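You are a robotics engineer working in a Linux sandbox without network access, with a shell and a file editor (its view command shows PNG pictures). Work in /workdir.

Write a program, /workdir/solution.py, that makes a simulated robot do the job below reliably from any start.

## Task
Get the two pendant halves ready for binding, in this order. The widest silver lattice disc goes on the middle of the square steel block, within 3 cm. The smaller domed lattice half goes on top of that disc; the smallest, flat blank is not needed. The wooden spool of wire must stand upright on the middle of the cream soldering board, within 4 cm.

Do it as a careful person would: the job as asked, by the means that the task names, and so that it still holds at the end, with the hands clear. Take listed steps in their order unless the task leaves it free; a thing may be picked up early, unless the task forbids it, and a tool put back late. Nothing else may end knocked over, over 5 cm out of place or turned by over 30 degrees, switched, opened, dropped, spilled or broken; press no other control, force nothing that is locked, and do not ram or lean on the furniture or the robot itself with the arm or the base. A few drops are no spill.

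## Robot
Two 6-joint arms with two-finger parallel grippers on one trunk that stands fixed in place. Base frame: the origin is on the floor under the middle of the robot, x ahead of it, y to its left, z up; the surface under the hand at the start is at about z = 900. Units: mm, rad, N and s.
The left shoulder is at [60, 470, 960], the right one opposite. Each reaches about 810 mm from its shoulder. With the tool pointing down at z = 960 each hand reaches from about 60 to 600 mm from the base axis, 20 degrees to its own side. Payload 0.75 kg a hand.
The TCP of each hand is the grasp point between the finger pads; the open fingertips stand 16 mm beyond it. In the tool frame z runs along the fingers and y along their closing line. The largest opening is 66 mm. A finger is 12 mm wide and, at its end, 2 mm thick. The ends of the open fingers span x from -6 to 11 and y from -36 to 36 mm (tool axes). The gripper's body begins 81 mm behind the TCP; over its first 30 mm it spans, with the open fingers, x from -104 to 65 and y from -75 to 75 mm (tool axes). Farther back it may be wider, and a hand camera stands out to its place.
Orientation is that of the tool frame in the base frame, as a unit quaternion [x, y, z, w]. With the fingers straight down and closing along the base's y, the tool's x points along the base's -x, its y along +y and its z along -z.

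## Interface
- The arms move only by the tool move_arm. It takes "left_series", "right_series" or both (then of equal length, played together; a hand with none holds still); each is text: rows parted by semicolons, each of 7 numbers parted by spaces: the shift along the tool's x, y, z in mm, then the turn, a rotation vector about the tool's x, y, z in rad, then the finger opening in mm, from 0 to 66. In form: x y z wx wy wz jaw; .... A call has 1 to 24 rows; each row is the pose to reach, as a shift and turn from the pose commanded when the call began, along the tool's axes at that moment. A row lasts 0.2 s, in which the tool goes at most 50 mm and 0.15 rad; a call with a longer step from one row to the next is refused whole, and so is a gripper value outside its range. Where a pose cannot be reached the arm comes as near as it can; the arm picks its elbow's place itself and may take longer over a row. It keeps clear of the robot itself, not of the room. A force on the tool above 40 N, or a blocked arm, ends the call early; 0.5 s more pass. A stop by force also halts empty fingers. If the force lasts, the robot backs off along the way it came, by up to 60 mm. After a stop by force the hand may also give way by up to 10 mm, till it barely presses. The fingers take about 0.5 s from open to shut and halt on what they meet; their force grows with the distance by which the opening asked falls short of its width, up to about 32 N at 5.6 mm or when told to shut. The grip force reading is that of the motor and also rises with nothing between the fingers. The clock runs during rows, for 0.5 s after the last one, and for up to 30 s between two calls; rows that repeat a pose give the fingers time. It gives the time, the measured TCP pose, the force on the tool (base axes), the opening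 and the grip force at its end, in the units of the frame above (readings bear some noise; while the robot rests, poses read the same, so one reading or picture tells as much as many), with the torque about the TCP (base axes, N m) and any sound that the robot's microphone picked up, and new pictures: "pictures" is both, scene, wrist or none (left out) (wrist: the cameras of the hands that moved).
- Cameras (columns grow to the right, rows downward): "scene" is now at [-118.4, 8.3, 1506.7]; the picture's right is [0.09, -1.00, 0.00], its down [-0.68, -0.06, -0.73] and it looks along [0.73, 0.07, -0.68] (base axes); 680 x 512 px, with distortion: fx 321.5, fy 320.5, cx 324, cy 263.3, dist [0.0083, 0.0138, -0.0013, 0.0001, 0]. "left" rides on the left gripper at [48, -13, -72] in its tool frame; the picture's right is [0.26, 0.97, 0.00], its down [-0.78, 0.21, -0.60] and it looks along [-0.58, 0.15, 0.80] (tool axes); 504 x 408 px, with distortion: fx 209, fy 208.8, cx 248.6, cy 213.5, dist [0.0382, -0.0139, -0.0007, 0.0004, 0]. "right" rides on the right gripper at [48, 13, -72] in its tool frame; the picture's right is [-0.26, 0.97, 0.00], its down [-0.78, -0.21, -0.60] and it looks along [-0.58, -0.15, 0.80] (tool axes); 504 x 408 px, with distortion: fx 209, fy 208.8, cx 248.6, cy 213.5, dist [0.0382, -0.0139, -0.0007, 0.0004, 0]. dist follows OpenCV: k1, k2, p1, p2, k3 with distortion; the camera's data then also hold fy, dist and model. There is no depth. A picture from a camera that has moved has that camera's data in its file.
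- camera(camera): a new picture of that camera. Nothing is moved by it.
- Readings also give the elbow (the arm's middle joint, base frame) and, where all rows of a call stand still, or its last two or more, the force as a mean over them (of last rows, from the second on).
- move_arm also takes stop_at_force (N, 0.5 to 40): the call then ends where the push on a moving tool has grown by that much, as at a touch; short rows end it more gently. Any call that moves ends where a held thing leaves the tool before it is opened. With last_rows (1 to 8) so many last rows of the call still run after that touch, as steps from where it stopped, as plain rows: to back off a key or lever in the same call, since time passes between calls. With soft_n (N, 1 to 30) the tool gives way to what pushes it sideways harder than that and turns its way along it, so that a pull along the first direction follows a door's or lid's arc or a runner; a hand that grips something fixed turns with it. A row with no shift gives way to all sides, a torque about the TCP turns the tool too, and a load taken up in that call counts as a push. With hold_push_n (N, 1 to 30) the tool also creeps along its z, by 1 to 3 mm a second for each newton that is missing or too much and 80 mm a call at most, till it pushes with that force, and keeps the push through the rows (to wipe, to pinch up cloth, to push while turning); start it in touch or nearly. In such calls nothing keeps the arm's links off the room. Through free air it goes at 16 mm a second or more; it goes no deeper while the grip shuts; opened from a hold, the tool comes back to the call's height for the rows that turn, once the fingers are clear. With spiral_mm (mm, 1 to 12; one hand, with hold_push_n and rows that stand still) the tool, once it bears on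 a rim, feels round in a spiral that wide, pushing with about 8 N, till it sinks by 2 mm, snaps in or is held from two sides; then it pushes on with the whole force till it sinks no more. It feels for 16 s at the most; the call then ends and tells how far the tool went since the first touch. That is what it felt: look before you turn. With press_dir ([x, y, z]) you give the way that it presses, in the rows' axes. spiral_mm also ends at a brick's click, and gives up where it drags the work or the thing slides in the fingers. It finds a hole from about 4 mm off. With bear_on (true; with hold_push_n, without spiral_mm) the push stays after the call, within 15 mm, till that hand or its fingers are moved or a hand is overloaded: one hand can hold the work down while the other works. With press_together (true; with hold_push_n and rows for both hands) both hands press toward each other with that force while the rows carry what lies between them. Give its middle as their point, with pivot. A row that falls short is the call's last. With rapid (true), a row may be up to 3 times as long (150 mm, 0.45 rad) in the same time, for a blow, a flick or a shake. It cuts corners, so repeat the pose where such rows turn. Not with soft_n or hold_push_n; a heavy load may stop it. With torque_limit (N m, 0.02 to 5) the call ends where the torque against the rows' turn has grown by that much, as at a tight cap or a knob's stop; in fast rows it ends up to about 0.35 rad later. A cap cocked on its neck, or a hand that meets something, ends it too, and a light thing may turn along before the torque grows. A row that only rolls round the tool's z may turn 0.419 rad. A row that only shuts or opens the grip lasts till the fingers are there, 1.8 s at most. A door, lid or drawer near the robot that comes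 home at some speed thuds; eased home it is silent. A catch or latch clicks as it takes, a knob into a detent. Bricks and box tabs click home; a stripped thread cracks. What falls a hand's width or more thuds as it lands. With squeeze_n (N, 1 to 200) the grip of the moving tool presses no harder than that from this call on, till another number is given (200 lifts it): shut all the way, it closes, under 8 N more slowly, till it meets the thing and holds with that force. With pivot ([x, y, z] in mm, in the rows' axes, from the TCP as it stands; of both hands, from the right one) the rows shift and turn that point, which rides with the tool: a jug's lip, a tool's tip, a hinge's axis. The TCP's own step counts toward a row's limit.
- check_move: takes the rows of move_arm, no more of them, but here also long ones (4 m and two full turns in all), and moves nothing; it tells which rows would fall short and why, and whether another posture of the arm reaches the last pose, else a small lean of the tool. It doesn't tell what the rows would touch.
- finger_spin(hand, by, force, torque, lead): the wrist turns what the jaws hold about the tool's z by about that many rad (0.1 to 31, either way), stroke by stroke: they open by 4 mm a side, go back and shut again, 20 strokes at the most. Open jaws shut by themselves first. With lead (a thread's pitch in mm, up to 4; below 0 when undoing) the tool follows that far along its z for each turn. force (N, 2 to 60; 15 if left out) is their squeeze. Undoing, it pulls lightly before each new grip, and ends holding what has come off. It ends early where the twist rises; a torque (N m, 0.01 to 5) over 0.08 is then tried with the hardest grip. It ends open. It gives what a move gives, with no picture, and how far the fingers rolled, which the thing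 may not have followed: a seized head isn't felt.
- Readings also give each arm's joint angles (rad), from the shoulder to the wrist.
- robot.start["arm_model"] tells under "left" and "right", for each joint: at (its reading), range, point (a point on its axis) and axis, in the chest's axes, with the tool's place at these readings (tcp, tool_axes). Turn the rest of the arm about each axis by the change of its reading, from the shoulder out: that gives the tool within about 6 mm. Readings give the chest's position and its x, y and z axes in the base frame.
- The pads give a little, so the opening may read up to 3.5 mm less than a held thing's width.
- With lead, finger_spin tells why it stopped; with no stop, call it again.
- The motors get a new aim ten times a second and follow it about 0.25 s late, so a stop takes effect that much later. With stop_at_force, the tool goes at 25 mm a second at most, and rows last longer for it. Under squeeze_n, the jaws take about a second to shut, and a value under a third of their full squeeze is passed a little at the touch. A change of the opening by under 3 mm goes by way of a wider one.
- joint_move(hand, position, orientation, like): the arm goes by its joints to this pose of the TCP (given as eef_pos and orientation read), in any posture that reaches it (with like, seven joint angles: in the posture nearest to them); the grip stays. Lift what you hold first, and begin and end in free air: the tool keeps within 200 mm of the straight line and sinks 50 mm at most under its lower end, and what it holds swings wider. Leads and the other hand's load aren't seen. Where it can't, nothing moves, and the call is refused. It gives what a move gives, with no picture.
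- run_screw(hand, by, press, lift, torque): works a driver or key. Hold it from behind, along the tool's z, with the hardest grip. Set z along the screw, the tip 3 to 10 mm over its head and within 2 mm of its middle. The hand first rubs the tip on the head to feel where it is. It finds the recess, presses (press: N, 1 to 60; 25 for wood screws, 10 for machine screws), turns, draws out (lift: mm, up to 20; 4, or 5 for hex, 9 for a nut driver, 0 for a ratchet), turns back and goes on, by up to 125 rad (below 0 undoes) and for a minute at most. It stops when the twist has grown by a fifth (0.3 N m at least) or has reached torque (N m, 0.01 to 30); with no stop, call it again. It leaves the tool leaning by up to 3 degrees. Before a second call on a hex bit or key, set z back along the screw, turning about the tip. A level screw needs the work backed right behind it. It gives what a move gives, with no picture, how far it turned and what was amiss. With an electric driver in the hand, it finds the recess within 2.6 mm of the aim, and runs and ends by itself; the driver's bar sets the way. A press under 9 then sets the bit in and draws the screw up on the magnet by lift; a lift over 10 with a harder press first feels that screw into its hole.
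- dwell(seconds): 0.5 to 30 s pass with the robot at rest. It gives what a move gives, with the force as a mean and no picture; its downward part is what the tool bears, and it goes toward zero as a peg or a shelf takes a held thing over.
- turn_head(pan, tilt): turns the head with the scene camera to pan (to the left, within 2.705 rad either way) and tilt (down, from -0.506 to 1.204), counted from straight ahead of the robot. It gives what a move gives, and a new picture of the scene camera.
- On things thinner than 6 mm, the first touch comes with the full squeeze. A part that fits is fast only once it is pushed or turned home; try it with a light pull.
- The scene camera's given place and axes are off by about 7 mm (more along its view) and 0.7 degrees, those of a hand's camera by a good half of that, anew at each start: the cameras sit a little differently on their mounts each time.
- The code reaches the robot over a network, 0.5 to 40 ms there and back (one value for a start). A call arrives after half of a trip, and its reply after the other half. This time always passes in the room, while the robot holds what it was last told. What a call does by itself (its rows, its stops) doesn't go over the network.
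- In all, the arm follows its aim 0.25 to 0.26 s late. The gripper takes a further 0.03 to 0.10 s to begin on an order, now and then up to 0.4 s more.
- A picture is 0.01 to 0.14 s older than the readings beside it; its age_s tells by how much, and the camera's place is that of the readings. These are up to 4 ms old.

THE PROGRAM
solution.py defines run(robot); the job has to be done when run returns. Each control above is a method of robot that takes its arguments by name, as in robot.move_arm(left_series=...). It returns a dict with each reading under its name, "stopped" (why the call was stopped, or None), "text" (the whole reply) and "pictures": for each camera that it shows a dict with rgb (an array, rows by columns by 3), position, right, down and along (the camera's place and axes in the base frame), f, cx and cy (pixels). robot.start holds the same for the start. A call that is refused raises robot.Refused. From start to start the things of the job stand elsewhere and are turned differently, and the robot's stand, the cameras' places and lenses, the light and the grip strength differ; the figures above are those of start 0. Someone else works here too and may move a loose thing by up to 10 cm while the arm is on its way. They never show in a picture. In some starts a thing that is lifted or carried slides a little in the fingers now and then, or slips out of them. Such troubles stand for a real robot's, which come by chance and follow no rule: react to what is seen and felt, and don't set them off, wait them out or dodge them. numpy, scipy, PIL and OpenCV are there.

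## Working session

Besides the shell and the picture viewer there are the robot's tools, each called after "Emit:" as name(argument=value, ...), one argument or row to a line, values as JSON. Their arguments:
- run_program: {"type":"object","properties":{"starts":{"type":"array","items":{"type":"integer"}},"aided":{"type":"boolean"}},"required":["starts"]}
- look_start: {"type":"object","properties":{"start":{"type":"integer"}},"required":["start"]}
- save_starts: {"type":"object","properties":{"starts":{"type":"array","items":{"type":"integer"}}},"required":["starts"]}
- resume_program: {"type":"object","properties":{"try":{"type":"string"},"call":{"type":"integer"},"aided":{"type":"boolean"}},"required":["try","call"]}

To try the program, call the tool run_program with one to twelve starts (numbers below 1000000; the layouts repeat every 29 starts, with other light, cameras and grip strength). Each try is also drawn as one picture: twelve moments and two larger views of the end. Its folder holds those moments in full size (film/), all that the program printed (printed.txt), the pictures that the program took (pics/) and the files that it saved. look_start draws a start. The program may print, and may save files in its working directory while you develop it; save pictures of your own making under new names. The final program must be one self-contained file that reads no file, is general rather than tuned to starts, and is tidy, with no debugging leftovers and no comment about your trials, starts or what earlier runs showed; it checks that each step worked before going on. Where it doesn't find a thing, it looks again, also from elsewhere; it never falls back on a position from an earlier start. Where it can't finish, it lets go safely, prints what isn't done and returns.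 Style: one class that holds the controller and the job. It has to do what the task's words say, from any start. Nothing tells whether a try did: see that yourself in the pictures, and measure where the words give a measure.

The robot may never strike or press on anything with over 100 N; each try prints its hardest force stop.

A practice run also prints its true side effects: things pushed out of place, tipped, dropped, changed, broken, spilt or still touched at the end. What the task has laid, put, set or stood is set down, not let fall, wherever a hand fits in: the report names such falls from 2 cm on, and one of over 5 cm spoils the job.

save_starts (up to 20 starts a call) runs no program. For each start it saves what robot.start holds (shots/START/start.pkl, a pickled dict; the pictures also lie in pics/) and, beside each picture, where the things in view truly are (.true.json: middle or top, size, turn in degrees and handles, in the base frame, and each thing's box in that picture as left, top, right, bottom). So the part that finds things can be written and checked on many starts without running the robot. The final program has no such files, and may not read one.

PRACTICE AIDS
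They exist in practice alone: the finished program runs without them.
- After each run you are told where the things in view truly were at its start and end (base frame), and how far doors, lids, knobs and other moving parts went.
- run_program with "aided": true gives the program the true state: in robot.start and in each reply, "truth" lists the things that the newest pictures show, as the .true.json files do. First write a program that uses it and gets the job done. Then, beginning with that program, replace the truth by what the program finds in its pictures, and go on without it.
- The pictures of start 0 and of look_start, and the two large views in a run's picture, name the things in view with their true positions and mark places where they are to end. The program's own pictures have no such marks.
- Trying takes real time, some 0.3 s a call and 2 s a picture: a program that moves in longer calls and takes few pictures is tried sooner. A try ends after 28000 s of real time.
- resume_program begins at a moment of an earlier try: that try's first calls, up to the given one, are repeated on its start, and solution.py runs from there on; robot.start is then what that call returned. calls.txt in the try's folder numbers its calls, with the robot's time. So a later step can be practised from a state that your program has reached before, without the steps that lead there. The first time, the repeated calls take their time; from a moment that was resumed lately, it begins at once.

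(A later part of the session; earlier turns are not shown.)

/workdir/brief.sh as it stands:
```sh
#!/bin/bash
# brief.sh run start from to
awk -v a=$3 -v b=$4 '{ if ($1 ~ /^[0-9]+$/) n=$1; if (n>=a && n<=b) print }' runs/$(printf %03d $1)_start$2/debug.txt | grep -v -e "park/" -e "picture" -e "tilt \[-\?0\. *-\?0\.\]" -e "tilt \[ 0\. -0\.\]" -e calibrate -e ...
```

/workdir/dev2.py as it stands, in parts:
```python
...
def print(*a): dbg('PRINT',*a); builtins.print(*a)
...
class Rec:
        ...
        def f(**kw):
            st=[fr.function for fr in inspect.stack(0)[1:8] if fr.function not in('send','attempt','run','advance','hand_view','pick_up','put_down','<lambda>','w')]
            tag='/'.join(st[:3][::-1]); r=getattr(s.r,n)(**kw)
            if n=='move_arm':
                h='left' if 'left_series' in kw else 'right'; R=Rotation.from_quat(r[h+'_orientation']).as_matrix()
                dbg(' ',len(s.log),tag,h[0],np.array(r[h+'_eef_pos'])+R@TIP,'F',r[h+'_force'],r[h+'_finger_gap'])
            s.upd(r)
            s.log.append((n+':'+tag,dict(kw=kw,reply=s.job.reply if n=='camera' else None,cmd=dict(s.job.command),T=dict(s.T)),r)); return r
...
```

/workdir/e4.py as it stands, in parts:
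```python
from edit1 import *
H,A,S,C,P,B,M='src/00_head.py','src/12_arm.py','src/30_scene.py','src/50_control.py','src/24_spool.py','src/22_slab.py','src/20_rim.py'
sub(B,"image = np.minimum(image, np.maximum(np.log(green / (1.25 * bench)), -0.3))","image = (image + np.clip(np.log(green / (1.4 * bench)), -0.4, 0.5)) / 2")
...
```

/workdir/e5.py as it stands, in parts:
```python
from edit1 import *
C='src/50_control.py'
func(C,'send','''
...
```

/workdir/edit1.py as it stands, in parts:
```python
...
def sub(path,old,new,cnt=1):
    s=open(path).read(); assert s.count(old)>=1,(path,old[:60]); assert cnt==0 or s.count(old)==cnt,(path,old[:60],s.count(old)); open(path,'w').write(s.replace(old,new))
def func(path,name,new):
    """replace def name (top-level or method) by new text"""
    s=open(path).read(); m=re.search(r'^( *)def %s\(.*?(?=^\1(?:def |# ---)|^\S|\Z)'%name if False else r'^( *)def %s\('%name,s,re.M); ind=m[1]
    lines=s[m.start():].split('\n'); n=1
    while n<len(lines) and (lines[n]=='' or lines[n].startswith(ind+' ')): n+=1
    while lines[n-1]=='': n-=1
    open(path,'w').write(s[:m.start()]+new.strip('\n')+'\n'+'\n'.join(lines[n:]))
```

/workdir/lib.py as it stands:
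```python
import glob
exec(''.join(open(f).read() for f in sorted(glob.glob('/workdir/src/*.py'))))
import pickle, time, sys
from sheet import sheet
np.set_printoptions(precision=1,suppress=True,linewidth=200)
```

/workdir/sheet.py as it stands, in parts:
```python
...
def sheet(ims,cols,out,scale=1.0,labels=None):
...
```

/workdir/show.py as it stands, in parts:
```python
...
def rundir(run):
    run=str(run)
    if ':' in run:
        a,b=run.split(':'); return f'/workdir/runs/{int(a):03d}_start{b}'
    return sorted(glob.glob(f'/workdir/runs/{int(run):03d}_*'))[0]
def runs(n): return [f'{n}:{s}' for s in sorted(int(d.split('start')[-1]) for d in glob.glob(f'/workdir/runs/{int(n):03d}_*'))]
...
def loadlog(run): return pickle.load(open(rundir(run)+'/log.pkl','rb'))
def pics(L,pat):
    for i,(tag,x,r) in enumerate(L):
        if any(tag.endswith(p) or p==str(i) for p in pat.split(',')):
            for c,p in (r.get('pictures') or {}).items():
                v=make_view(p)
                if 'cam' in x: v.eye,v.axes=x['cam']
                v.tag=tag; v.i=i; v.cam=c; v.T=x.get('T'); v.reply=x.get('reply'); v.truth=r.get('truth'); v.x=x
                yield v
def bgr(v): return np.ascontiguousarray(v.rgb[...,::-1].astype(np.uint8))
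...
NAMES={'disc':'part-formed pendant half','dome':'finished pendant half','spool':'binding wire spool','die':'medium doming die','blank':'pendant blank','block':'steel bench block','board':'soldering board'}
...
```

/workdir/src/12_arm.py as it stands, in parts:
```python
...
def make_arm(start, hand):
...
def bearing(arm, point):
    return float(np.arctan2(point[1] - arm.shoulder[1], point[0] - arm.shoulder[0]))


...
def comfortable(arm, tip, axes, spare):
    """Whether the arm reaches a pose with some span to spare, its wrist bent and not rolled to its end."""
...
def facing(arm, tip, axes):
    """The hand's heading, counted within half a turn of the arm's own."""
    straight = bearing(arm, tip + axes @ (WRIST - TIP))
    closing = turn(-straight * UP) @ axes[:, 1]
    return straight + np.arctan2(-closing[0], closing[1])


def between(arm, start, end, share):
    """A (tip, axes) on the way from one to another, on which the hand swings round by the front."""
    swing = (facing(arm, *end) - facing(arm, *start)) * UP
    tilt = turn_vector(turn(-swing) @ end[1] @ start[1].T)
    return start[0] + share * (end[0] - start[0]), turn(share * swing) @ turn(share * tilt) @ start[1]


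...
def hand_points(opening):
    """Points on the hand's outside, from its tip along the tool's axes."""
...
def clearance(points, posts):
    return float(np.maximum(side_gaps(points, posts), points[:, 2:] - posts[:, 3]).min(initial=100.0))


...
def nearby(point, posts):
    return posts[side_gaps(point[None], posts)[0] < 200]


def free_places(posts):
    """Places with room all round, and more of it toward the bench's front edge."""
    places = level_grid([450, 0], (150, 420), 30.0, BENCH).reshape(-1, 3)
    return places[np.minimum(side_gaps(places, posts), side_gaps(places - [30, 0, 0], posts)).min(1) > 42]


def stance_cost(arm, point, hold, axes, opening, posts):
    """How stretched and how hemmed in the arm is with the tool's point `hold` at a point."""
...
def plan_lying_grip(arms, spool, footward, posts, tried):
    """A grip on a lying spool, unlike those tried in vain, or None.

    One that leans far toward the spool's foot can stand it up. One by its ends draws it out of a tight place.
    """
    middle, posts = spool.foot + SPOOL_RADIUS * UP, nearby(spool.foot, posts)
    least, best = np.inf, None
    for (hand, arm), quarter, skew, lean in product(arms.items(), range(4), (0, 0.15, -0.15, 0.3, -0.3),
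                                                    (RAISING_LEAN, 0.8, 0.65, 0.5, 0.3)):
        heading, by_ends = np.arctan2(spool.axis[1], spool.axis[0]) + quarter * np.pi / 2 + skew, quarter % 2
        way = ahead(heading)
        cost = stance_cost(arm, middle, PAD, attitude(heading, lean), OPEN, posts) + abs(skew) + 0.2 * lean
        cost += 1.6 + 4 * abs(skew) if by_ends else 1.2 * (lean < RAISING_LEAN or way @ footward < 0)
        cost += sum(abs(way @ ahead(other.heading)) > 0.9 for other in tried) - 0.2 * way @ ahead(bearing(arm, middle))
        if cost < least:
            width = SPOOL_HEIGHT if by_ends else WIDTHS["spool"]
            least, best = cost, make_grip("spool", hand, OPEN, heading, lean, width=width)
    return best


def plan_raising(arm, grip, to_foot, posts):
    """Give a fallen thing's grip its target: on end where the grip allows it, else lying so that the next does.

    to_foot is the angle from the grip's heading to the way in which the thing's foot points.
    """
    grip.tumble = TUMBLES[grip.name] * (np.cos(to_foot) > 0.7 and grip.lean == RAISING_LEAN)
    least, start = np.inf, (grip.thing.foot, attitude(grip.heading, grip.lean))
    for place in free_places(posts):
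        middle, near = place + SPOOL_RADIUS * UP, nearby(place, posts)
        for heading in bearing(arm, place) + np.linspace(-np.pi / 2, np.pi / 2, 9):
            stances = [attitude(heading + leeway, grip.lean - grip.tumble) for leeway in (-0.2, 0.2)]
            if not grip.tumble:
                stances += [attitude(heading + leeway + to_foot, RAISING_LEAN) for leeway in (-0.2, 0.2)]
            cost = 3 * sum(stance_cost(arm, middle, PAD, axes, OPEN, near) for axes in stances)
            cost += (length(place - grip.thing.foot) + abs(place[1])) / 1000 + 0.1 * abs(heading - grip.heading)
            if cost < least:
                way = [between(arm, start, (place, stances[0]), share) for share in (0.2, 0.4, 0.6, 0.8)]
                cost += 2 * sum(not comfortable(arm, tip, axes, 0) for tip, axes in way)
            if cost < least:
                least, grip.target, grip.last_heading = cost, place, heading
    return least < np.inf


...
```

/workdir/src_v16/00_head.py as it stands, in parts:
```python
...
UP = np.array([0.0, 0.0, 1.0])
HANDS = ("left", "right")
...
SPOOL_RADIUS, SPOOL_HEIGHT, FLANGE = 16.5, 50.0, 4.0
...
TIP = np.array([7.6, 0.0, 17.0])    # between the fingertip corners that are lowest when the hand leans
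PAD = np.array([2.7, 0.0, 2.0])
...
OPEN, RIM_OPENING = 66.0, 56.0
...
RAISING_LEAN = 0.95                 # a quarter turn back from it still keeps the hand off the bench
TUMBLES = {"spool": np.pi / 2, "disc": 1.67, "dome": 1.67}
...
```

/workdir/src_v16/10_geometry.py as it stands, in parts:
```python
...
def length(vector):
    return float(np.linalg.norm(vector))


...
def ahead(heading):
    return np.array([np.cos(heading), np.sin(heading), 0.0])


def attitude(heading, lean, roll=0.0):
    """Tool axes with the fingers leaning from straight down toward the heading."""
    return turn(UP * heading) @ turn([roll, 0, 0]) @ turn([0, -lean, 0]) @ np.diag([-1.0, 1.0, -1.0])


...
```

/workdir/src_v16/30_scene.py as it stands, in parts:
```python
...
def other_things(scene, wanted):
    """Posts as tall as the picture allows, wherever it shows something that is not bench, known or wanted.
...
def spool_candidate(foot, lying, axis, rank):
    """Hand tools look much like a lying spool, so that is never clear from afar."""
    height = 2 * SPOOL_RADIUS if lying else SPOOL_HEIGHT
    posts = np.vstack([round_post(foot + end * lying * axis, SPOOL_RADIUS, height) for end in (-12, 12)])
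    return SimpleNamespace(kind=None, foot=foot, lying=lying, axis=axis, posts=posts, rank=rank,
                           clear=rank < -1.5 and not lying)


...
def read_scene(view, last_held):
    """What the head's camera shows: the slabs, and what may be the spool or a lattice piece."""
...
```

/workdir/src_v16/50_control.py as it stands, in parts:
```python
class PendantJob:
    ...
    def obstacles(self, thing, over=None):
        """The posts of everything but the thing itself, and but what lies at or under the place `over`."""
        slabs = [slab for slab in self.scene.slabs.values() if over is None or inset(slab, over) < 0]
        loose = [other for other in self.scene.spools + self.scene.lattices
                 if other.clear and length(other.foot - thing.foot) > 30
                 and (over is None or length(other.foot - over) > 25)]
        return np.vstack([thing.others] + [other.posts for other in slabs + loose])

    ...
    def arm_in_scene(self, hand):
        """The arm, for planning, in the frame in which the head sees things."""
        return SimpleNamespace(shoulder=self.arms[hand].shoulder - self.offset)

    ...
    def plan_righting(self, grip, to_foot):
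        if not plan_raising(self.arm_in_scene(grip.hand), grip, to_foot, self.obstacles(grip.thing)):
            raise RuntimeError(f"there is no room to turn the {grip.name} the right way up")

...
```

Emit:
run_program(
  starts=[125,121,123,124,126,128],
  aided=true,
)

```text
start 125: the program ran to its end; ended at 157 s after 106 calls; force stops 0; side effects: none; picture: runs/023_start125/film.png
truly, at the start (base frame, mm): part-formed pendant half middle [277.0, 260.0, 902.0], turned -154.0 degrees; steel bench block top [514.0, 196.0, 920.0], turned 42.0 degrees; finished pendant half middle [262.0, 197.0, 904.0], turned 7.0 degrees; binding wire spool middle [560.0, -57.0, 925.0], turned 171.0 degrees; soldering board top [305.0, -136.0, 914.0], turned -102.0 degrees; soldering board middle [305.0, -136.0, 907.0], turned -100.0 degrees; steel bench block middle [514.0, 196.0, 910.0], turned 48.0 degrees; medium doming die middle [560.0, 370.0, 926.0], turned -90.0 degrees; silver ring middle [498.0, -213.0, 906.0], turned -90.0 degrees; silver ring middle [490.0, -237.0, 906.0], turned -90.0 degrees; silver ring middle [522.0, -213.0, 906.0], turned -90.0 degrees; parts dish middle [510.0, -230.0, 909.0], turned -90.0 degrees; silver ring middle [510.0, -251.0, 906.0], turned -90.0 degrees; silver ring middle [530.0, -236.0, 906.0], turned -90.0 degrees; hand file middle [585.0, -225.0, 911.0], turned -86.0 degrees; medium ball punch middle [560.0, 566.0, 955.0], turned -90.0 degrees
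truly, at the end (base frame, mm): part-formed pendant half middle [277.0, 260.0, 902.0], turned -154.0 degrees; steel bench block top [514.0, 196.0, 920.0], turned 42.0 degrees; finished pendant half middle [262.0, 197.0, 904.0], turned 7.0 degrees; binding wire spool middle [309.0, -130.0, 939.0], turned 112.0 degrees; soldering board top [305.0, -136.0, 914.0], turned -102.0 degrees; nail brush middle [512.0, -700.0, 917.0], turned -90.0 degrees; slim ball punch middle [560.0, 722.0, 951.0], turned -90.0 degrees; smaller ball punch middle [560.0, 670.0, 952.0], turned -90.0 degrees; smallest ball punch middle [560.0, 774.0, 950.0], turned -90.0 degrees; small ball punch middle [560.0, 618.0, 953.0], turned -90.0 degrees; gas knob middle [515.0, -460.0, 1056.0], turned to 0.0 degrees (shut 0.0, open 90.0); punch rack middle [560.0, 670.0, 920.0], turned -90.0 degrees; medium ball punch middle [560.0, 566.0, 955.0], turned -90.0 degrees; spark button middle [506.0, -434.0, 1025.0], slid to -0.0 (shut 0.0, open 5.0); butane torch middle [521.0, -476.0, 972.0], turned -70.0 degrees
truly, parts that move: gas knob turns from 0 (shut) to 90 (open) degrees: 0 at the start, 0 to 0 on the way, 0 at the end; spark button slides from 0 (shut) to 5 (open) mm: -0 at the start, -0 to -0 on the way, -0 at the end; chain-nose pliers handle turns from 0 (shut) to 28 (open) degrees: 0 at the start, 0 to 0 on the way, 0 at the end
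dropped at [ 395. -101.  899.]
The spool is 7 mm from the middle of the board.
The job is done.

start 121: the program ran to its end; ended at 1021 s after 699 calls; force stops 0; side effects: wire spool tipped; picture: runs/023_start121/film.png
truly, at the start (base frame, mm): part-formed pendant half middle [290.0, 210.0, 902.0], turned 89.0 degrees; steel bench block top [525.0, 55.0, 920.0], turned -62.0 degrees; finished pendant half middle [363.0, -8.0, 904.0], turned -57.0 degrees; binding wire spool middle [535.0, -152.0, 925.0], turned 45.0 degrees; soldering board top [343.0, -154.0, 914.0], turned 116.0 degrees; soldering board middle [343.0, -154.0, 907.0], turned 118.0 degrees; steel bench block middle [525.0, 55.0, 910.0], turned -56.0 degrees; medium doming die middle [560.0, 220.0, 926.0], turned -90.0 degrees; silver ring middle [463.0, -363.0, 906.0], turned -90.0 degrees; silver ring middle [455.0, -387.0, 906.0], turned -90.0 degrees; silver ring middle [487.0, -363.0, 906.0], turned -90.0 degrees; parts dish middle [475.0, -380.0, 909.0], turned -90.0 degrees; hand file middle [550.0, -375.0, 911.0], turned -86.0 degrees; silver ring middle [495.0, -387.0, 906.0], turned -90.0 degrees
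truly, at the end (base frame, mm): part-formed pendant half middle [290.0, 210.0, 902.0], turned 89.0 degrees; steel bench block top [525.0, 55.0, 920.0], turned -62.0 degrees; finished pendant half middle [363.0, -8.0, 904.0], turned -57.0 degrees; binding wire spool middle [311.0, -379.0, 925.0], turned 36.0 degrees; soldering board top [343.0, -154.0, 914.0], turned 116.0 degrees; gas knob middle [480.0, -610.0, 1056.0], turned to 0.0 degrees (shut 0.0, open 90.0); spark button middle [471.0, -584.0, 1025.0], slid to -0.0 (shut 0.0, open 5.0); butane torch middle [486.0, -626.0, 972.0], turned -70.0 degrees; nail brush middle [512.0, -850.0, 917.0], turned -90.0 degrees; smallest ball punch middle [560.0, 624.0, 950.0], turned -90.0 degrees; slim ball punch middle [560.0, 572.0, 951.0], turned -90.0 degrees; pendant blank middle [485.0, -490.0, 901.0], turned -90.0 degrees; smaller ball punch middle [560.0, 520.0, 952.0], turned -90.0 degrees; punch rack middle [560.0, 520.0, 920.0], turned -90.0 degrees
truly, parts that move: gas knob turns from 0 (shut) to 90 (open) degrees: 0 at the start, 0 to 0 on the way, 0 at the end; spark button slides from 0 (shut) to 5 (open) mm: -0 at the start, -0 to -0 on the way, -0 at the end; chain-nose pliers handle turns from 0 (shut) to 28 (open) degrees: 0 at the start, 0 to 0 on the way, 0 at the end; sweeps drawer slides from 0 (shut) to 260 (open) mm: 0 at the start, 0 to 0 on the way, 0 at the end
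dropped at [ 353. -161.  913.]
Trouble: looking for the spool at [ 374. -143.] showed nothing.
Trouble: stopped in row 10 (right hand): the held thing left the tool; the commanded pose is now the measured one.
Trouble: stopped in row 20 (right hand): the held thing left the tool; the commanded pose is now the measured one.
Trouble: the spool lies otherwise than it seemed from afar.
Trouble: looking for the spool at [ 299. -369.] showed nothing.
Trouble: looking for the spool at [ 686. -308.] showed nothing.
Trouble: looking for the spool at [ 426. -362.] showed nothing.
Trouble: looking for the spool at [ 680. -394.] showed nothing.
Trouble: looking for the spool at [ 664. -392.] showed nothing.
Not done: placing the spool

start 123: the program ran to its end; ended at 101 s after 62 calls; force stops 0; side effects: none; picture: runs/023_start123/film.png
truly, at the start (base frame, mm): part-formed pendant half middle [465.0, 176.0, 902.0], turned -13.0 degrees; steel bench block top [604.0, 162.0, 920.0], turned -115.0 degrees; finished pendant half middle [373.0, 176.0, 904.0], turned 17.0 degrees; binding wire spool middle [636.0, 29.0, 925.0], turned 16.0 degrees; soldering board top [358.0, -80.0, 914.0], turned -23.0 degrees; soldering board middle [358.0, -80.0, 907.0], turned -21.0 degrees; medium doming die middle [610.0, 320.0, 926.0], turned -90.0 degrees; steel bench block middle [604.0, 162.0, 910.0], turned -109.0 degrees; silver ring middle [593.0, -232.0, 906.0], turned -90.0 degrees; medium ball punch middle [610.0, 516.0, 955.0], turned -90.0 degrees; silver ring middle [585.0, -256.0, 906.0], turned -90.0 degrees; parts dish middle [605.0, -249.0, 909.0], turned -90.0 degrees; silver ring middle [617.0, -232.0, 906.0], turned -90.0 degrees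; silver ring middle [605.0, -270.0, 906.0], turned -90.0 degrees; silver ring middle [625.0, -255.0, 906.0], turned -90.0 degrees; small ball punch middle [610.0, 568.0, 953.0], turned -90.0 degrees
truly, at the end (base frame, mm): part-formed pendant half middle [465.0, 176.0, 902.0], turned -13.0 degrees; steel bench block top [604.0, 162.0, 920.0], turned -115.0 degrees; finished pendant half middle [373.0, 176.0, 904.0], turned 17.0 degrees; binding wire spool middle [358.0, -86.0, 939.0], turned -8.0 degrees; soldering board top [358.0, -80.0, 914.0], turned -23.0 degrees; nail brush middle [562.0, -750.0, 917.0], turned -90.0 degrees; smallest ball punch middle [610.0, 724.0, 950.0], turned -90.0 degrees; slim ball punch middle [610.0, 672.0, 951.0], turned -90.0 degrees; smaller ball punch middle [610.0, 620.0, 952.0], turned -90.0 degrees
truly, parts that move: chain-nose pliers handle turns from 0 (shut) to 28 (open) degrees: 0 at the start, 0 to 0 on the way, 0 at the end
dropped at [583.   3. 903.]
The spool is 8 mm from the middle of the board.
The job is done.

start 124: the program ran to its end; ended at 440 s after 148 calls; force stops 0; side effects: wire spool tipped; picture: runs/023_start124/film.png
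truly, at the start (base frame, mm): part-formed pendant half middle [364.0, 334.0, 902.0], turned -70.0 degrees; steel bench block top [544.0, 141.0, 920.0], turned 158.0 degrees; finished pendant half middle [353.0, 225.0, 904.0], turned 1.0 degrees; binding wire spool middle [683.0, 71.0, 925.0], turned 15.0 degrees; soldering board top [310.0, -55.0, 914.0], turned -34.0 degrees; gas knob middle [591.0, -460.0, 1056.0], turned to 0.0 degrees (shut 0.0, open 90.0); spark button middle [582.0, -434.0, 1025.0], slid to -0.0 (shut 0.0, open 5.0); butane torch middle [597.0, -476.0, 972.0], turned -70.0 degrees; medium doming die middle [560.0, 370.0, 926.0], turned -90.0 degrees; steel bench block middle [544.0, 141.0, 910.0], turned 164.0 degrees; nail brush middle [512.0, -700.0, 917.0], turned -90.0 degrees; soldering board middle [310.0, -55.0, 907.0], turned -32.0 degrees; pendant blank middle [596.0, -340.0, 901.0], turned -90.0 degrees; parts dish middle [586.0, -230.0, 909.0], turned -90.0 degrees
truly, at the end (base frame, mm): part-formed pendant half middle [364.0, 334.0, 902.0], turned -70.0 degrees; steel bench block top [544.0, 141.0, 920.0], turned 158.0 degrees; finished pendant half middle [353.0, 225.0, 904.0], turned 1.0 degrees; binding wire spool middle [528.0, -189.0, 917.0], turned -33.0 degrees; soldering board top [310.0, -55.0, 914.0], turned -34.0 degrees; nail brush middle [512.0, -700.0, 917.0], turned -90.0 degrees; slim ball punch middle [560.0, 722.0, 951.0], turned -90.0 degrees; smaller ball punch middle [560.0, 670.0, 952.0], turned -90.0 degrees; smallest ball punch middle [560.0, 774.0, 950.0], turned -90.0 degrees; small ball punch middle [560.0, 618.0, 953.0], turned -90.0 degrees; punch rack middle [560.0, 670.0, 920.0], turned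 -90.0 degrees; medium ball punch middle [560.0, 566.0, 955.0], turned -90.0 degrees
truly, parts that move: gas knob turns from 0 (shut) to 90 (open) degrees: 0 at the start, 0 to 0 on the way, 0 at the end; spark button slides from 0 (shut) to 5 (open) mm: -0 at the start, -0 to -0 on the way, -0 at the end; chain-nose pliers handle turns from 0 (shut) to 28 (open) degrees: 0 at the start, 0 to 0 on the way, 0 at the end; sweeps drawer slides from 0 (shut) to 260 (open) mm: 0 at the start, 0 to 0 on the way, 0 at the end
Trouble: the spool stands otherwise than it seemed from afar.
dropped at [372. -43. 903.]
Trouble: the spool lies otherwise than it seemed from afar.
Trouble: looking for the spool at [ 544. -185.] showed nothing.
Trouble: looking for the spool at [ 684. -282.] showed nothing.
Trouble: the spool lies otherwise than it seemed from afar.
Trouble: looking for the spool at [ 543. -186.] showed nothing.
Trouble: looking for the spool at [ 704. -186.] showed nothing.
Trouble: looking for the spool at [343. -68.] showed nothing.
Trouble: looking for the spool at [ 283. -138.] showed nothing.
Trouble: looking for the spool at [304. -59.] showed nothing.
Trouble: looking for the spool at [ 690. -144.] showed nothing.
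Trouble: looking for the spool at [355. -61.] showed nothing.
Trouble: looking for the spool at [ 744. -288.] showed nothing.
Trouble: looking for the spool at [ 692. -186.] showed nothing.
Trouble: the spool lies otherwise than it seemed from afar.
Trouble: looking for the spool at [ 544. -185.] showed nothing.
Trouble: looking for the spool at [ 632. -252.] showed nothing.
Trouble: looking for the spool at [251.   8.] showed nothing.
Trouble: looking for the spool at [ 672. -284.] showed nothing.
Trouble: looking for the spool at [ 692. -290.] showed nothing.
Trouble: the spool lies otherwise than it seemed from afar.
Trouble: looking for the spool at [ 539. -186.] showed nothing.
Trouble: looking for the spool at [251.   8.] showed nothing.
Not done: placing the spool

start 126: the program ran to its end; ended at 93 s after 56 calls; force stops 0; side effects: none; picture: runs/023_start126/film.png
truly, at the start (base frame, mm): part-formed pendant half middle [309.0, 283.0, 902.0], turned -152.0 degrees; steel bench block top [620.0, 168.0, 920.0], turned 80.0 degrees; finished pendant half middle [311.0, 2.0, 904.0], turned -98.0 degrees; binding wire spool middle [529.0, 27.0, 925.0], turned -143.0 degrees; soldering board top [361.0, -136.0, 914.0], turned -174.0 degrees; soldering board middle [361.0, -136.0, 907.0], turned -172.0 degrees; silver ring middle [543.0, -257.0, 906.0], turned -90.0 degrees; silver ring middle [535.0, -281.0, 906.0], turned -90.0 degrees; medium doming die middle [560.0, 370.0, 926.0], turned -90.0 degrees; steel bench block middle [620.0, 168.0, 910.0], turned 86.0 degrees; parts dish middle [555.0, -274.0, 909.0], turned -90.0 degrees; silver ring middle [567.0, -257.0, 906.0], turned -90.0 degrees; silver ring middle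 [555.0, -295.0, 906.0], turned -90.0 degrees; silver ring middle [575.0, -281.0, 906.0], turned -90.0 degrees; hand file middle [630.0, -269.0, 911.0], turned -86.0 degrees
truly, at the end (base frame, mm): part-formed pendant half middle [309.0, 283.0, 902.0], turned -152.0 degrees; steel bench block top [620.0, 168.0, 920.0], turned 80.0 degrees; finished pendant half middle [311.0, 2.0, 904.0], turned -98.0 degrees; binding wire spool middle [362.0, -130.0, 939.0], turned -166.0 degrees; soldering board top [361.0, -136.0, 914.0], turned -174.0 degrees; nail brush middle [512.0, -700.0, 917.0], turned -90.0 degrees; slim ball punch middle [560.0, 722.0, 951.0], turned -90.0 degrees; smaller ball punch middle [560.0, 670.0, 952.0], turned -90.0 degrees; smallest ball punch middle [560.0, 774.0, 950.0], turned -90.0 degrees; small ball punch middle [560.0, 618.0, 953.0], turned -90.0 degrees; punch rack middle [560.0, 670.0, 920.0], turned -90.0 degrees; medium ball punch middle [560.0, 566.0, 955.0], turned -90.0 degrees; gas knob middle [560.0, -504.0, 1056.0], turned to 0.0 degrees (shut 0.0, open 90.0); spark button middle [551.0, -479.0, 1025.0], slid to -0.0 (shut 0.0, open 5.0); butane torch middle [566.0, -520.0, 972.0], turned -70.0 degrees
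truly, parts that move: gas knob turns from 0 (shut) to 90 (open) degrees: 0 at the start, 0 to 0 on the way, 0 at the end; spark button slides from 0 (shut) to 5 (open) mm: -0 at the start, -0 to -0 on the way, -0 at the end; chain-nose pliers handle turns from 0 (shut) to 28 (open) degrees: 0 at the start, 0 to 0 on the way, 0 at the end
dropped at [ 379. -115.  914.]
The spool is 5 mm from the middle of the board.
The job is done.

start 128: the program ran to its end; ended at 220 s after 141 calls; force stops 0; side effects: none; picture: runs/023_start128/film.png
truly, at the start (base frame, mm): part-formed pendant half middle [432.0, 155.0, 902.0], turned 172.0 degrees; steel bench block top [670.0, 107.0, 920.0], turned 60.0 degrees; finished pendant half middle [449.0, 3.0, 904.0], turned 50.0 degrees; binding wire spool middle [565.0, -5.0, 925.0], turned -27.0 degrees; soldering board top [472.0, -183.0, 914.0], turned -157.0 degrees; soldering board middle [472.0, -183.0, 907.0], turned -155.0 degrees; medium doming die middle [610.0, 270.0, 926.0], turned -90.0 degrees
truly, at the end (base frame, mm): part-formed pendant half middle [432.0, 155.0, 902.0], turned 172.0 degrees; steel bench block top [670.0, 107.0, 920.0], turned 60.0 degrees; finished pendant half middle [449.0, 3.0, 904.0], turned 50.0 degrees; binding wire spool middle [484.0, -177.0, 939.0], turned 169.0 degrees; soldering board top [472.0, -183.0, 914.0], turned -157.0 degrees; nail brush middle [562.0, -800.0, 917.0], turned -90.0 degrees; smallest ball punch middle [610.0, 674.0, 950.0], turned -90.0 degrees; slim ball punch middle [610.0, 622.0, 951.0], turned -90.0 degrees
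truly, parts that move: chain-nose pliers handle turns from 0 (shut) to 28 (open) degrees: 0 at the start, 0 to 0 on the way, 0 at the end; spark button slides from 0 (shut) to 5 (open) mm: -0 at the start, -0 to -0 on the way, -0 at the end; gas knob turns from 0 (shut) to 90 (open) degrees: 0 at the start, 0 to 0 on the way, 0 at the end
dropped at [ 486. -170.  909.]
Trouble: the spool lies otherwise than it seemed from afar.
The spool is 14 mm from the middle of the board.
The job is done.
```

```bash
cd /workdir && grep -e "plan_lying" -e "PRINT" -e "grasp/set_jaw" -e "release/set_jaw" runs/023_start121/debug.txt | sed 's/  */ /g; s/F \[.*\] / /' | cut -c1-90 | head -60; echo; bash brief.sh 23 124 26 48 140 | head -40
```

```text
 10 grasp/set_jaw r [ 539.7 -150.6 924.1]  31.5
PRINT dropped at [ 353. -161. 913.]
 * plan_lying_grip right lean 0.30 head 2.09
PRINT Trouble: looking for the spool at [ 374. -143.] showed nothing.
 * plan_lying_grip right lean 0.30 head 0.52
 * plan_lying_grip right lean 0.30 head 0.28
 38 grasp/set_jaw r [ 389.5 -173. 913. ]  30.8
 59 set_down/release/set_jaw r [ 394.8 -282. 901.3]  66.1
 * plan_lying_grip right lean 0.30 head 5.76
 * plan_lying_grip right lean 0.30 head 5.61
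 78 grasp/set_jaw r [ 395.8 -282.9 898.7]  30.8
 100 set_down/release/set_jaw r [ 464.2 -257.3 898.6]  65.8
 * plan_lying_grip right lean 0.30 head 5.41
 * plan_lying_grip right lean 0.30 head 5.21
 121 grasp/set_jaw r [ 463.6 -258.7 899.8]  30.8
 146 set_down/release/set_jaw r [ 472.2 -260. 899.5]  65.8
 * plan_lying_grip right lean 0.65 head 6.81
 * plan_lying_grip right lean 0.50 head 6.76
 165 grasp/set_jaw r [ 474.5 -257.9 902.3]  49.3
 182 set_down/release/set_jaw r [ 568. -135.3 905.8]  66.1
 * plan_lying_grip right lean 0.95 head 6.11
 * plan_lying_grip right lean 0.95 head 6.03
 202 grasp/set_jaw r [ 573.9 -139.4 900. ]  30.8
 228 set_down/release/set_jaw r [ 531.6 -212.3 899.1]  65.5
 * plan_lying_grip right lean 0.30 head 2.09
 * plan_lying_grip right lean 0.30 head 5.24
 252 grasp/set_jaw r [ 527.5 -203.9 902.3]  31.1
PRINT Trouble: stopped in row 10 (right hand): the held thing left the tool; the commanded
 * plan_lying_grip right lean 0.30 head 5.71
 * plan_lying_grip right lean 0.65 head 6.80
 274 grasp/set_jaw r [ 468.9 -248.2 901.4]  49.3
PRINT Trouble: stopped in row 20 (right hand): the held thing left the tool; the commanded
 * plan_lying_grip left lean 0.65 head 5.41
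 * plan_lying_grip left lean 0.95 head 5.52
 296 grasp/set_jaw l [526.1 -55.1 905. ]  31.1
 320 set_down/release/set_jaw l [350.9 111.3 908.6]  66.1
 * plan_lying_grip left lean 0.95 head 3.84
 * plan_lying_grip left lean 0.95 head 3.83
 341 grasp/set_jaw l [333.8 106.5 899.1]  31.1
 366 set_down/release/set_jaw l [330.9 110.5 898.2]  65.8
 * plan_lying_grip right lean 0.95 head 0.70
 * plan_lying_grip right lean 0.95 head 0.58
 386 grasp/set_jaw r [348.5 114.9 901.9]  31.5
 411 set_down/release/set_jaw r [ 526.9 -199.8 898.7]  65.8
 * plan_lying_grip right lean 0.30 head 2.09
 * plan_lying_grip right lean 0.30 head 5.27
 443 grasp/set_jaw r [ 521.8 -191.2 905.4]  31.1
 464 set_down/release/set_jaw r [ 462.7 -257. 904.9]  66.1
 * plan_lying_grip right lean 0.30 head 5.24
 * plan_lying_grip right lean 0.30 head 5.20
 489 grasp/set_jaw r [ 462.5 -256.7 899.4]  30.8
 507 set_down/release/set_jaw r [ 516.8 -198.7 902.9]  65.8
 * plan_lying_grip right lean 0.30 head 6.98
 * plan_lying_grip right lean 0.30 head 6.84
 525 grasp/set_jaw r [ 511.1 -194.8 902.2]  49.3
 539 set_down/release/set_jaw r [ 492.3 -108.5 922.9]  66.1
 * plan_lying_grip right lean 0.95 head 1.92
 * plan_lying_grip right lean 0.95 head 1.88
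 563 grasp/set_jaw r [489.3 -98. 908.9]  31.1
 580 set_down/release/set_jaw r [ 489.8 -247.5 908.9]  66.1

 * read_scene S[648 -260 900]--1 Y[704 -190 900]--1 Y[688 -288 900]--1 Y[612 -202 900]--1 Y[489 -180 900]--1 Y[359 -58 914]--1 Y[249 9 900]-
 * plan_lying_grip right lean 0.30 head 5.76
 29 sight_spool/look_down_on r [472 -171 1014] F [-18, -15, -10] 65.9
 * find_spool [535. -193. 911] tilt [-2. 1] seen 0.70 score 2.10
PRINT Trouble: the spool lies otherwise than it seemed from afar.
 * read_scene S[648 -260 900]--1 Y[698 -188 900]--1 Y[686 -288 900]--1 Y[612 -204 900]--1 Y[485 -178 900]--1 Y[357 -62 914]--1 Y[281 -138 90
 * plan_lying_grip right lean 0.95 head 1.04
 33 sight_spool/look_down_on r [532 -204 1013] F [-19, -10, -7] 65.9
 * find_spool [537 -196 898] tilt [-0 0] seen 0.42 score 1.54
 * find_spool [608 -227 946] tilt [-1 0] seen 0.39 score 1.57
PRINT Trouble: looking for the spool at [544. -185.] showed nothing.
 * read_scene S[650 -260 900]--1 Y[684 -282 900]--1 Y[704 -190 900]--1 Y[618 -204 900]--1 Y[497 -184 900]--1 Y[352 -63 914]--1 Y[249 3 900]-
 * plan_lying_grip right lean 0.65 head 0.87
 37 sight_spool/look_down_on r [618 -329 1022] F [-23, -3, -6] 65.9
 38 sight_spool/look_down_on r [646 -327 1013] F [-27, -2, -8] 65.9
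 * find_spool [759. -327 904] tilt [-0 0] seen 0.27 score 1.70
PRINT Trouble: looking for the spool at [684. -282.] showed nothing.
 * read_scene S[636 -194 900]--1 Y[674 -282 900]--1 Y[690 -184 900]--1 Y[730 -280 900]--1 Y[507 -184 900]--1 Y[350 -55 914]--1 Y[279 -134 90
 * plan_lying_grip right lean 0.30 head 5.24
 43 sight_spool/look_down_on r [498 -194. 1014] F [-18, -12, -8] 65.9
 * find_spool [534 -194 904] tilt [-1 0] seen 0.76 score 1.58
PRINT Trouble: the spool lies otherwise than it seemed from afar.
 * read_scene S[636 -192 900]--1 Y[672 -282 900]--1 Y[690 -184 900]--1 Y[676 -144 900]--1 Y[505 -184 900]--1 Y[347 -57 914]--1 Y[271 -132 90
 * plan_lying_grip right lean 0.50 head 1.28
 47 sight_spool/look_down_on r [536 -210 1013] F [-23, -9, -9] 65.9
 * find_spool [538 -196 895] tilt [-1 0] seen 0.41 score 1.64
 * find_spool [534 -190 886. ] tilt [1 1] seen 0.36 score 0.95
PRINT Trouble: looking for the spool at [543. -186.] showed nothing.
```

```bash
cd /workdir && cat > q3.py <<'E'
from show import *
ims=[];lab=[]
L=loadlog('23:121'); V=list(pics(L,'examine_spool'))
for v in V[1:7]: ims.append(bgr(v)[:260]); lab.append(f'121 {v.i}')
L=loadlog('23:124'); V=list(pics(L,'examine_spool,look_down_on'))
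for v in V[3:6]: ims.append(bgr(v)[:260]); lab.append(f'124 {v.i}')
sheet(ims,3,'v/a.png',0.9,labels=lab)
E
python3 q3.py
```

```text
(no output)
```

View /workdir/v/a.png

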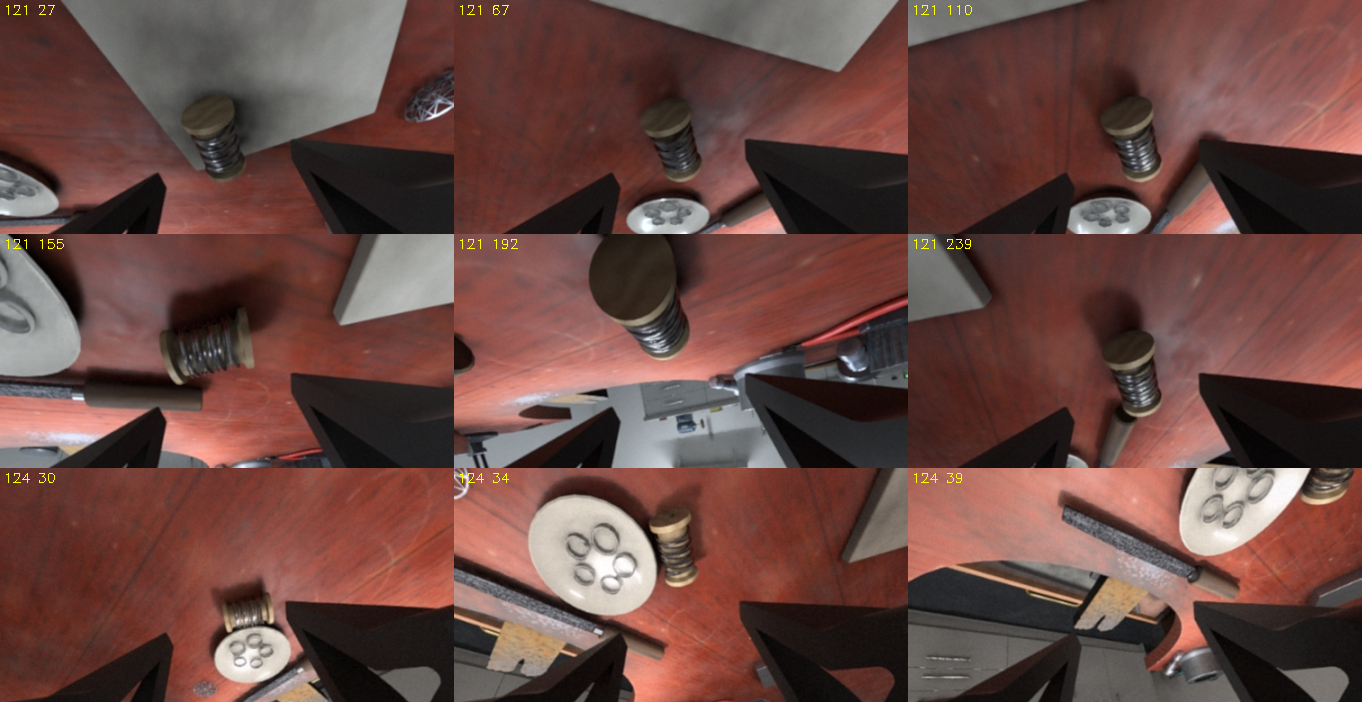

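```bash
cd /workdir && cat > q4.py <<'E'
from show import *
L=loadlog('23:121'); V=list(pics(L,'survey')); arm=make_arm(L[0][2],'right')
for v in V[2:6]:
    S=read_scene(v,None); p=np.array(v.x['T'][NAMES['spool']]['centre']); p[2]-=16.5
    th=spool_candidate(p+[8,0,0],True,ahead(-.6),-2); o=other_things(S,th); posts=np.vstack([o]+[s.posts for s in S.slabs.values()]+[l.posts for l in S.lattices if l.clear]+[l.posts for l in S.spools if l.clear and length(l.foot-th.foot)>30])
    F=free_places(posts); print(v.i,p,'free',len(F),'right',sum(F[:,1]<0),[ (t.foot.round().tolist(),t.lying,t.clear) for t in S.spools if t.clear])
    for hd in (2.2,2.5,2.8):
        A=attitude(hd,.95); tip=th.foot+16.5*UP+A@(TIP-PAD)
        print('  ',hd,comfortable(arm,tip,A,8),comfortable(arm,tip+35*UP,A,2),round(clearance(tip+hand_points(66)@A.T,posts)))
    res=[]
    for place in F:
        m=place+16.5*UP; near=nearby(place,posts)
        for hd in bearing(arm,place)+np.linspace(-np.pi/2,np.pi/2,9):
            c=[stance_cost(arm,m,PAD,attitude(hd+l+t,ln),66,near) for t,ln in((0,.3),(np.pi,.95)) for l in(-.2,.2)]
            if np.isfinite(sum(c)): res.append((round(3*sum(c),1),place[:2].tolist(),round(hd,2)))
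    print('  ',len(res),sorted(res)[:4])
E
python3 q4.py 2>&1 | sed 's/np.float64//g' | cut -c1-250
```

```text
23 [ 393.  -170.   914.5] free 112 right 48 []
   2.2 True True 4
   2.5 True True 4
   2.8 True False 3
   14 [(13.5, [390.0, -270.0], (-0.63)), (14.1, [450.0, -270.0], (-1.1)), (14.6, [420.0, -270.0], (-0.67)), (15.5, [450.0, -240.0], (-1.04))]
63 [ 400.  -281.   899.5] free 106 right 42 []
   2.2 True True -4
   2.5 True True -3
   2.8 True False -4
   4 [(17.6, [480.0, -240.0], (-1.07)), (20.0, [480.0, -270.0], (2.02)), (20.5, [480.0, -240.0], (2.07)), (21.4, [480.0, -270.0], (-1.13))]
105 [ 467.  -257.   899.5] free 109 right 45 []
   2.2 True True -4
   2.5 True True -4
   2.8 False False 0
   10 [(13.5, [390.0, -270.0], (-0.63)), (13.9, [450.0, -270.0], (-1.1)), (15.6, [390.0, -300.0], (-0.7)), (15.6, [420.0, -270.0], (-0.67))]
151 [ 475.  -259.   900.5] free 108 right 44 []
   2.2 True True -2
   2.5 True False -4
   2.8 False False 1
   6 [(13.5, [390.0, -270.0], (-0.63)), (15.3, [420.0, -270.0], (-0.67)), (15.6, [390.0, -300.0], (-0.7)), (22.2, [390.0, -270.0], (1.72))]
```

```bash
cd /workdir && cat > e.py <<'E'
from edit1 import *
A='src/12_arm.py'; C='src/50_control.py'
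func(A,'plan_raising','''
def plan_raising(arms, grip, to_foot, posts):
    """Give a fallen thing's grip its target: on end where the grip allows it, else lying so that the next does.

    to_foot is the angle from the grip's heading to the way in which the thing's foot points.
    """
    def effort(arm, heading, lean):
        return 3 * sum(stance_cost(arm, place + SPOOL_RADIUS * UP, PAD, attitude(heading + leeway, lean), OPEN, near)
                       for leeway in (-0.2, 0.2))

    grip.tumble = TUMBLES[grip.name] * (np.cos(to_foot) > 0.7 and grip.lean == RAISING_LEAN)
    arm, lean = arms[grip.hand], grip.lean - grip.tumble
    least, start = np.inf, (grip.thing.foot, attitude(grip.heading, grip.lean))
    for place in free_places(posts):
        near = nearby(place, posts)
        for heading in bearing(arm, place) + np.linspace(-2.0, 2.0, 11):
            cost = (length(place - start[0]) + abs(place[1])) / 1000 + 0.1 * abs(heading - facing(arm, *start))
            cost += effort(arm, heading, lean)
            if cost < least:
                way = [between(arm, start, (place, attitude(heading, lean)), share) for share in (0.2, 0.4, 0.6, 0.8)]
                cost += 2 * sum(not comfortable(arm, tip, axes, 0) for tip, axes in way)
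            if cost < least and not grip.tumble:
                cost += min(effort(other, heading + to_foot, RAISING_LEAN) for other in arms.values())
            if cost < least:
                least, grip.target, grip.last_heading = cost, place, heading
    return least < np.inf
''')
sub(A,'cost += 1.6 + 4 * abs(skew) if by_ends else 1.2 * (','cost += 2.0 + 4 * abs(skew) if by_ends else 1.6 * (')
sub(C,'''        if not plan_raising(self.arm_in_scene(grip.hand), grip, to_foot, self.obstacles(grip.thing)):''',
'''        arms = {hand: self.arm_in_scene(hand) for hand in HANDS}
        if not plan_raising(arms, grip, to_foot, self.obstacles(grip.thing)):''')
E
python3 e.py; bash build.sh; cat > q5.py <<'E'
from show import *
import re
T=[];F=[]
for n in (21,22,23):
  for r in runs(n):
    L=loadlog.__wrapped__(r); i=0
    for line in open(rundir(r)+'/debug.txt'):
        m=re.match(r'\s+(\d+) picture',line)
        if m: i=int(m[1])
        m=re.match(r'\s+\* find_spool \[(.*?)\] tilt.*seen (\S+) score (\S+)',line)
        if m:
            c=np.array(m[1].split(),float); t=L[i][1]['T'][NAMES['spool']]; d=length((c-t['centre'])[:2])
            if d<25 and 60<t.get('tilt',0)<120: T.append((float(m[2]),float(m[3]),int(c[2]),r,i))
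            elif d>60: F.append((float(m[2]),float(m[3]),int(c[2]),r,i))
print(len(T),sorted(T)[:22]); print(len(F),sorted([f for f in F if f[1]>1.1])[::-1][:14])
E
python3 q5.py; export OMP_NUM_THREADS=1; time (python3 mock.py 17 6 > m1.txt 2>&1 & python3 mock.py 20 6 > m2.txt 2>&1; wait); tail -n 7 m1.txt m2.txt | cut -c1-200
```

```text
unused [] long []
missing attrs [] unused methods []
156 [(0.22, 0.7, 872, '23:121', 20), (0.36, 0.95, 886, '23:124', 48), (0.41, 1.64, 895, '23:124', 48), (0.42, 1.54, 898, '23:124', 34), (0.45, 2.05, 898, '21:125', 172), (0.45, 2.23, 915, '23:121', 20), (0.46, 1.89, 901, '21:125', 154), (0.46, 1.93, 910, '22:131', 91), (0.46, 2.11, 901, '21:125', 163), (0.46, 2.15, 909, '21:131', 66), (0.47, 1.68, 910, '21:131', 126), (0.48, 1.97, 900, '23:121', 285), (0.49, 1.79, 920, '22:122', 28), (0.51, 2.01, 900, '21:125', 105), (0.51, 2.26, 912, '22:131', 180), (0.52, 2.33, 910, '22:131', 178), (0.53, 2.18, 900, '23:121', 155), (0.54, 2.29, 906, '21:142', 100), (0.55, 1.83, 896, '21:125', 65), (0.56, 2.39, 903, '21:130', 25), (0.57, 2.06, 901, '21:130', 80), (0.57, 2.22, 896, '23:121', 330)]
114 [(0.48, 1.63, 862, '23:124', 77), (0.39, 1.57, 946, '23:124', 34), (0.39, 1.54, 885, '23:124', 108), (0.36, 1.83, 884, '22:138', 35), (0.36, 1.79, 860, '22:130', 95), (0.36, 1.16, 928, '22:130', 101), (0.35, 1.24, 908, '22:130', 127), (0.34, 1.8, 876, '22:130', 148), (0.34, 1.69, 887, '22:138', 28), (0.34, 1.4, 914, '22:130', 90), (0.34, 1.34, 920, '23:124', 77), (0.33, 1.7, 879, '22:125', 42), (0.33, 1.57, 890, '22:138', 75), (0.32, 1.24, 881, '23:124', 108)]
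==> m1.txt <==
17:116 (array([674.,  23., 900.]), np.float64(0.14)) False [] {'no hand can take the spool from [674.  23.] to its ': 6} {} free 159
Counter({(True, 3, False): 44, (True, 2, False): 23, (True, 3, True): 4, (False, 0, False): 1})

==> m2.txt <==
20:142 (array([ 326., -160.,  914.]), np.float64(0.34)) True ['r0.30', 'l0.95T', 'r0.60', 'r0.60'] {'the spool does not show on the middle of the board.': 1} {} free 173
20:143 (array([395.,   4., 914.]), np.float64(2.77)) True ['l0.95T', 'l0.60', 'r0.60'] {'the spool does not show on the middle of the board.': 1} {} free 147
20:145 (array([667., -12., 900.]), np.float64(-1.02)) False [] {'no hand can take the spool from [667. -12.] to its ': 6} {} free 163
Counter({(True, 3, False): 45, (True, 2, False): 17, (True, 3, True): 2, (True, 4, False): 1, (False, 0, False): 1})
real	3m23.712s
user	6m15.818s
sys	0m11.695s
```

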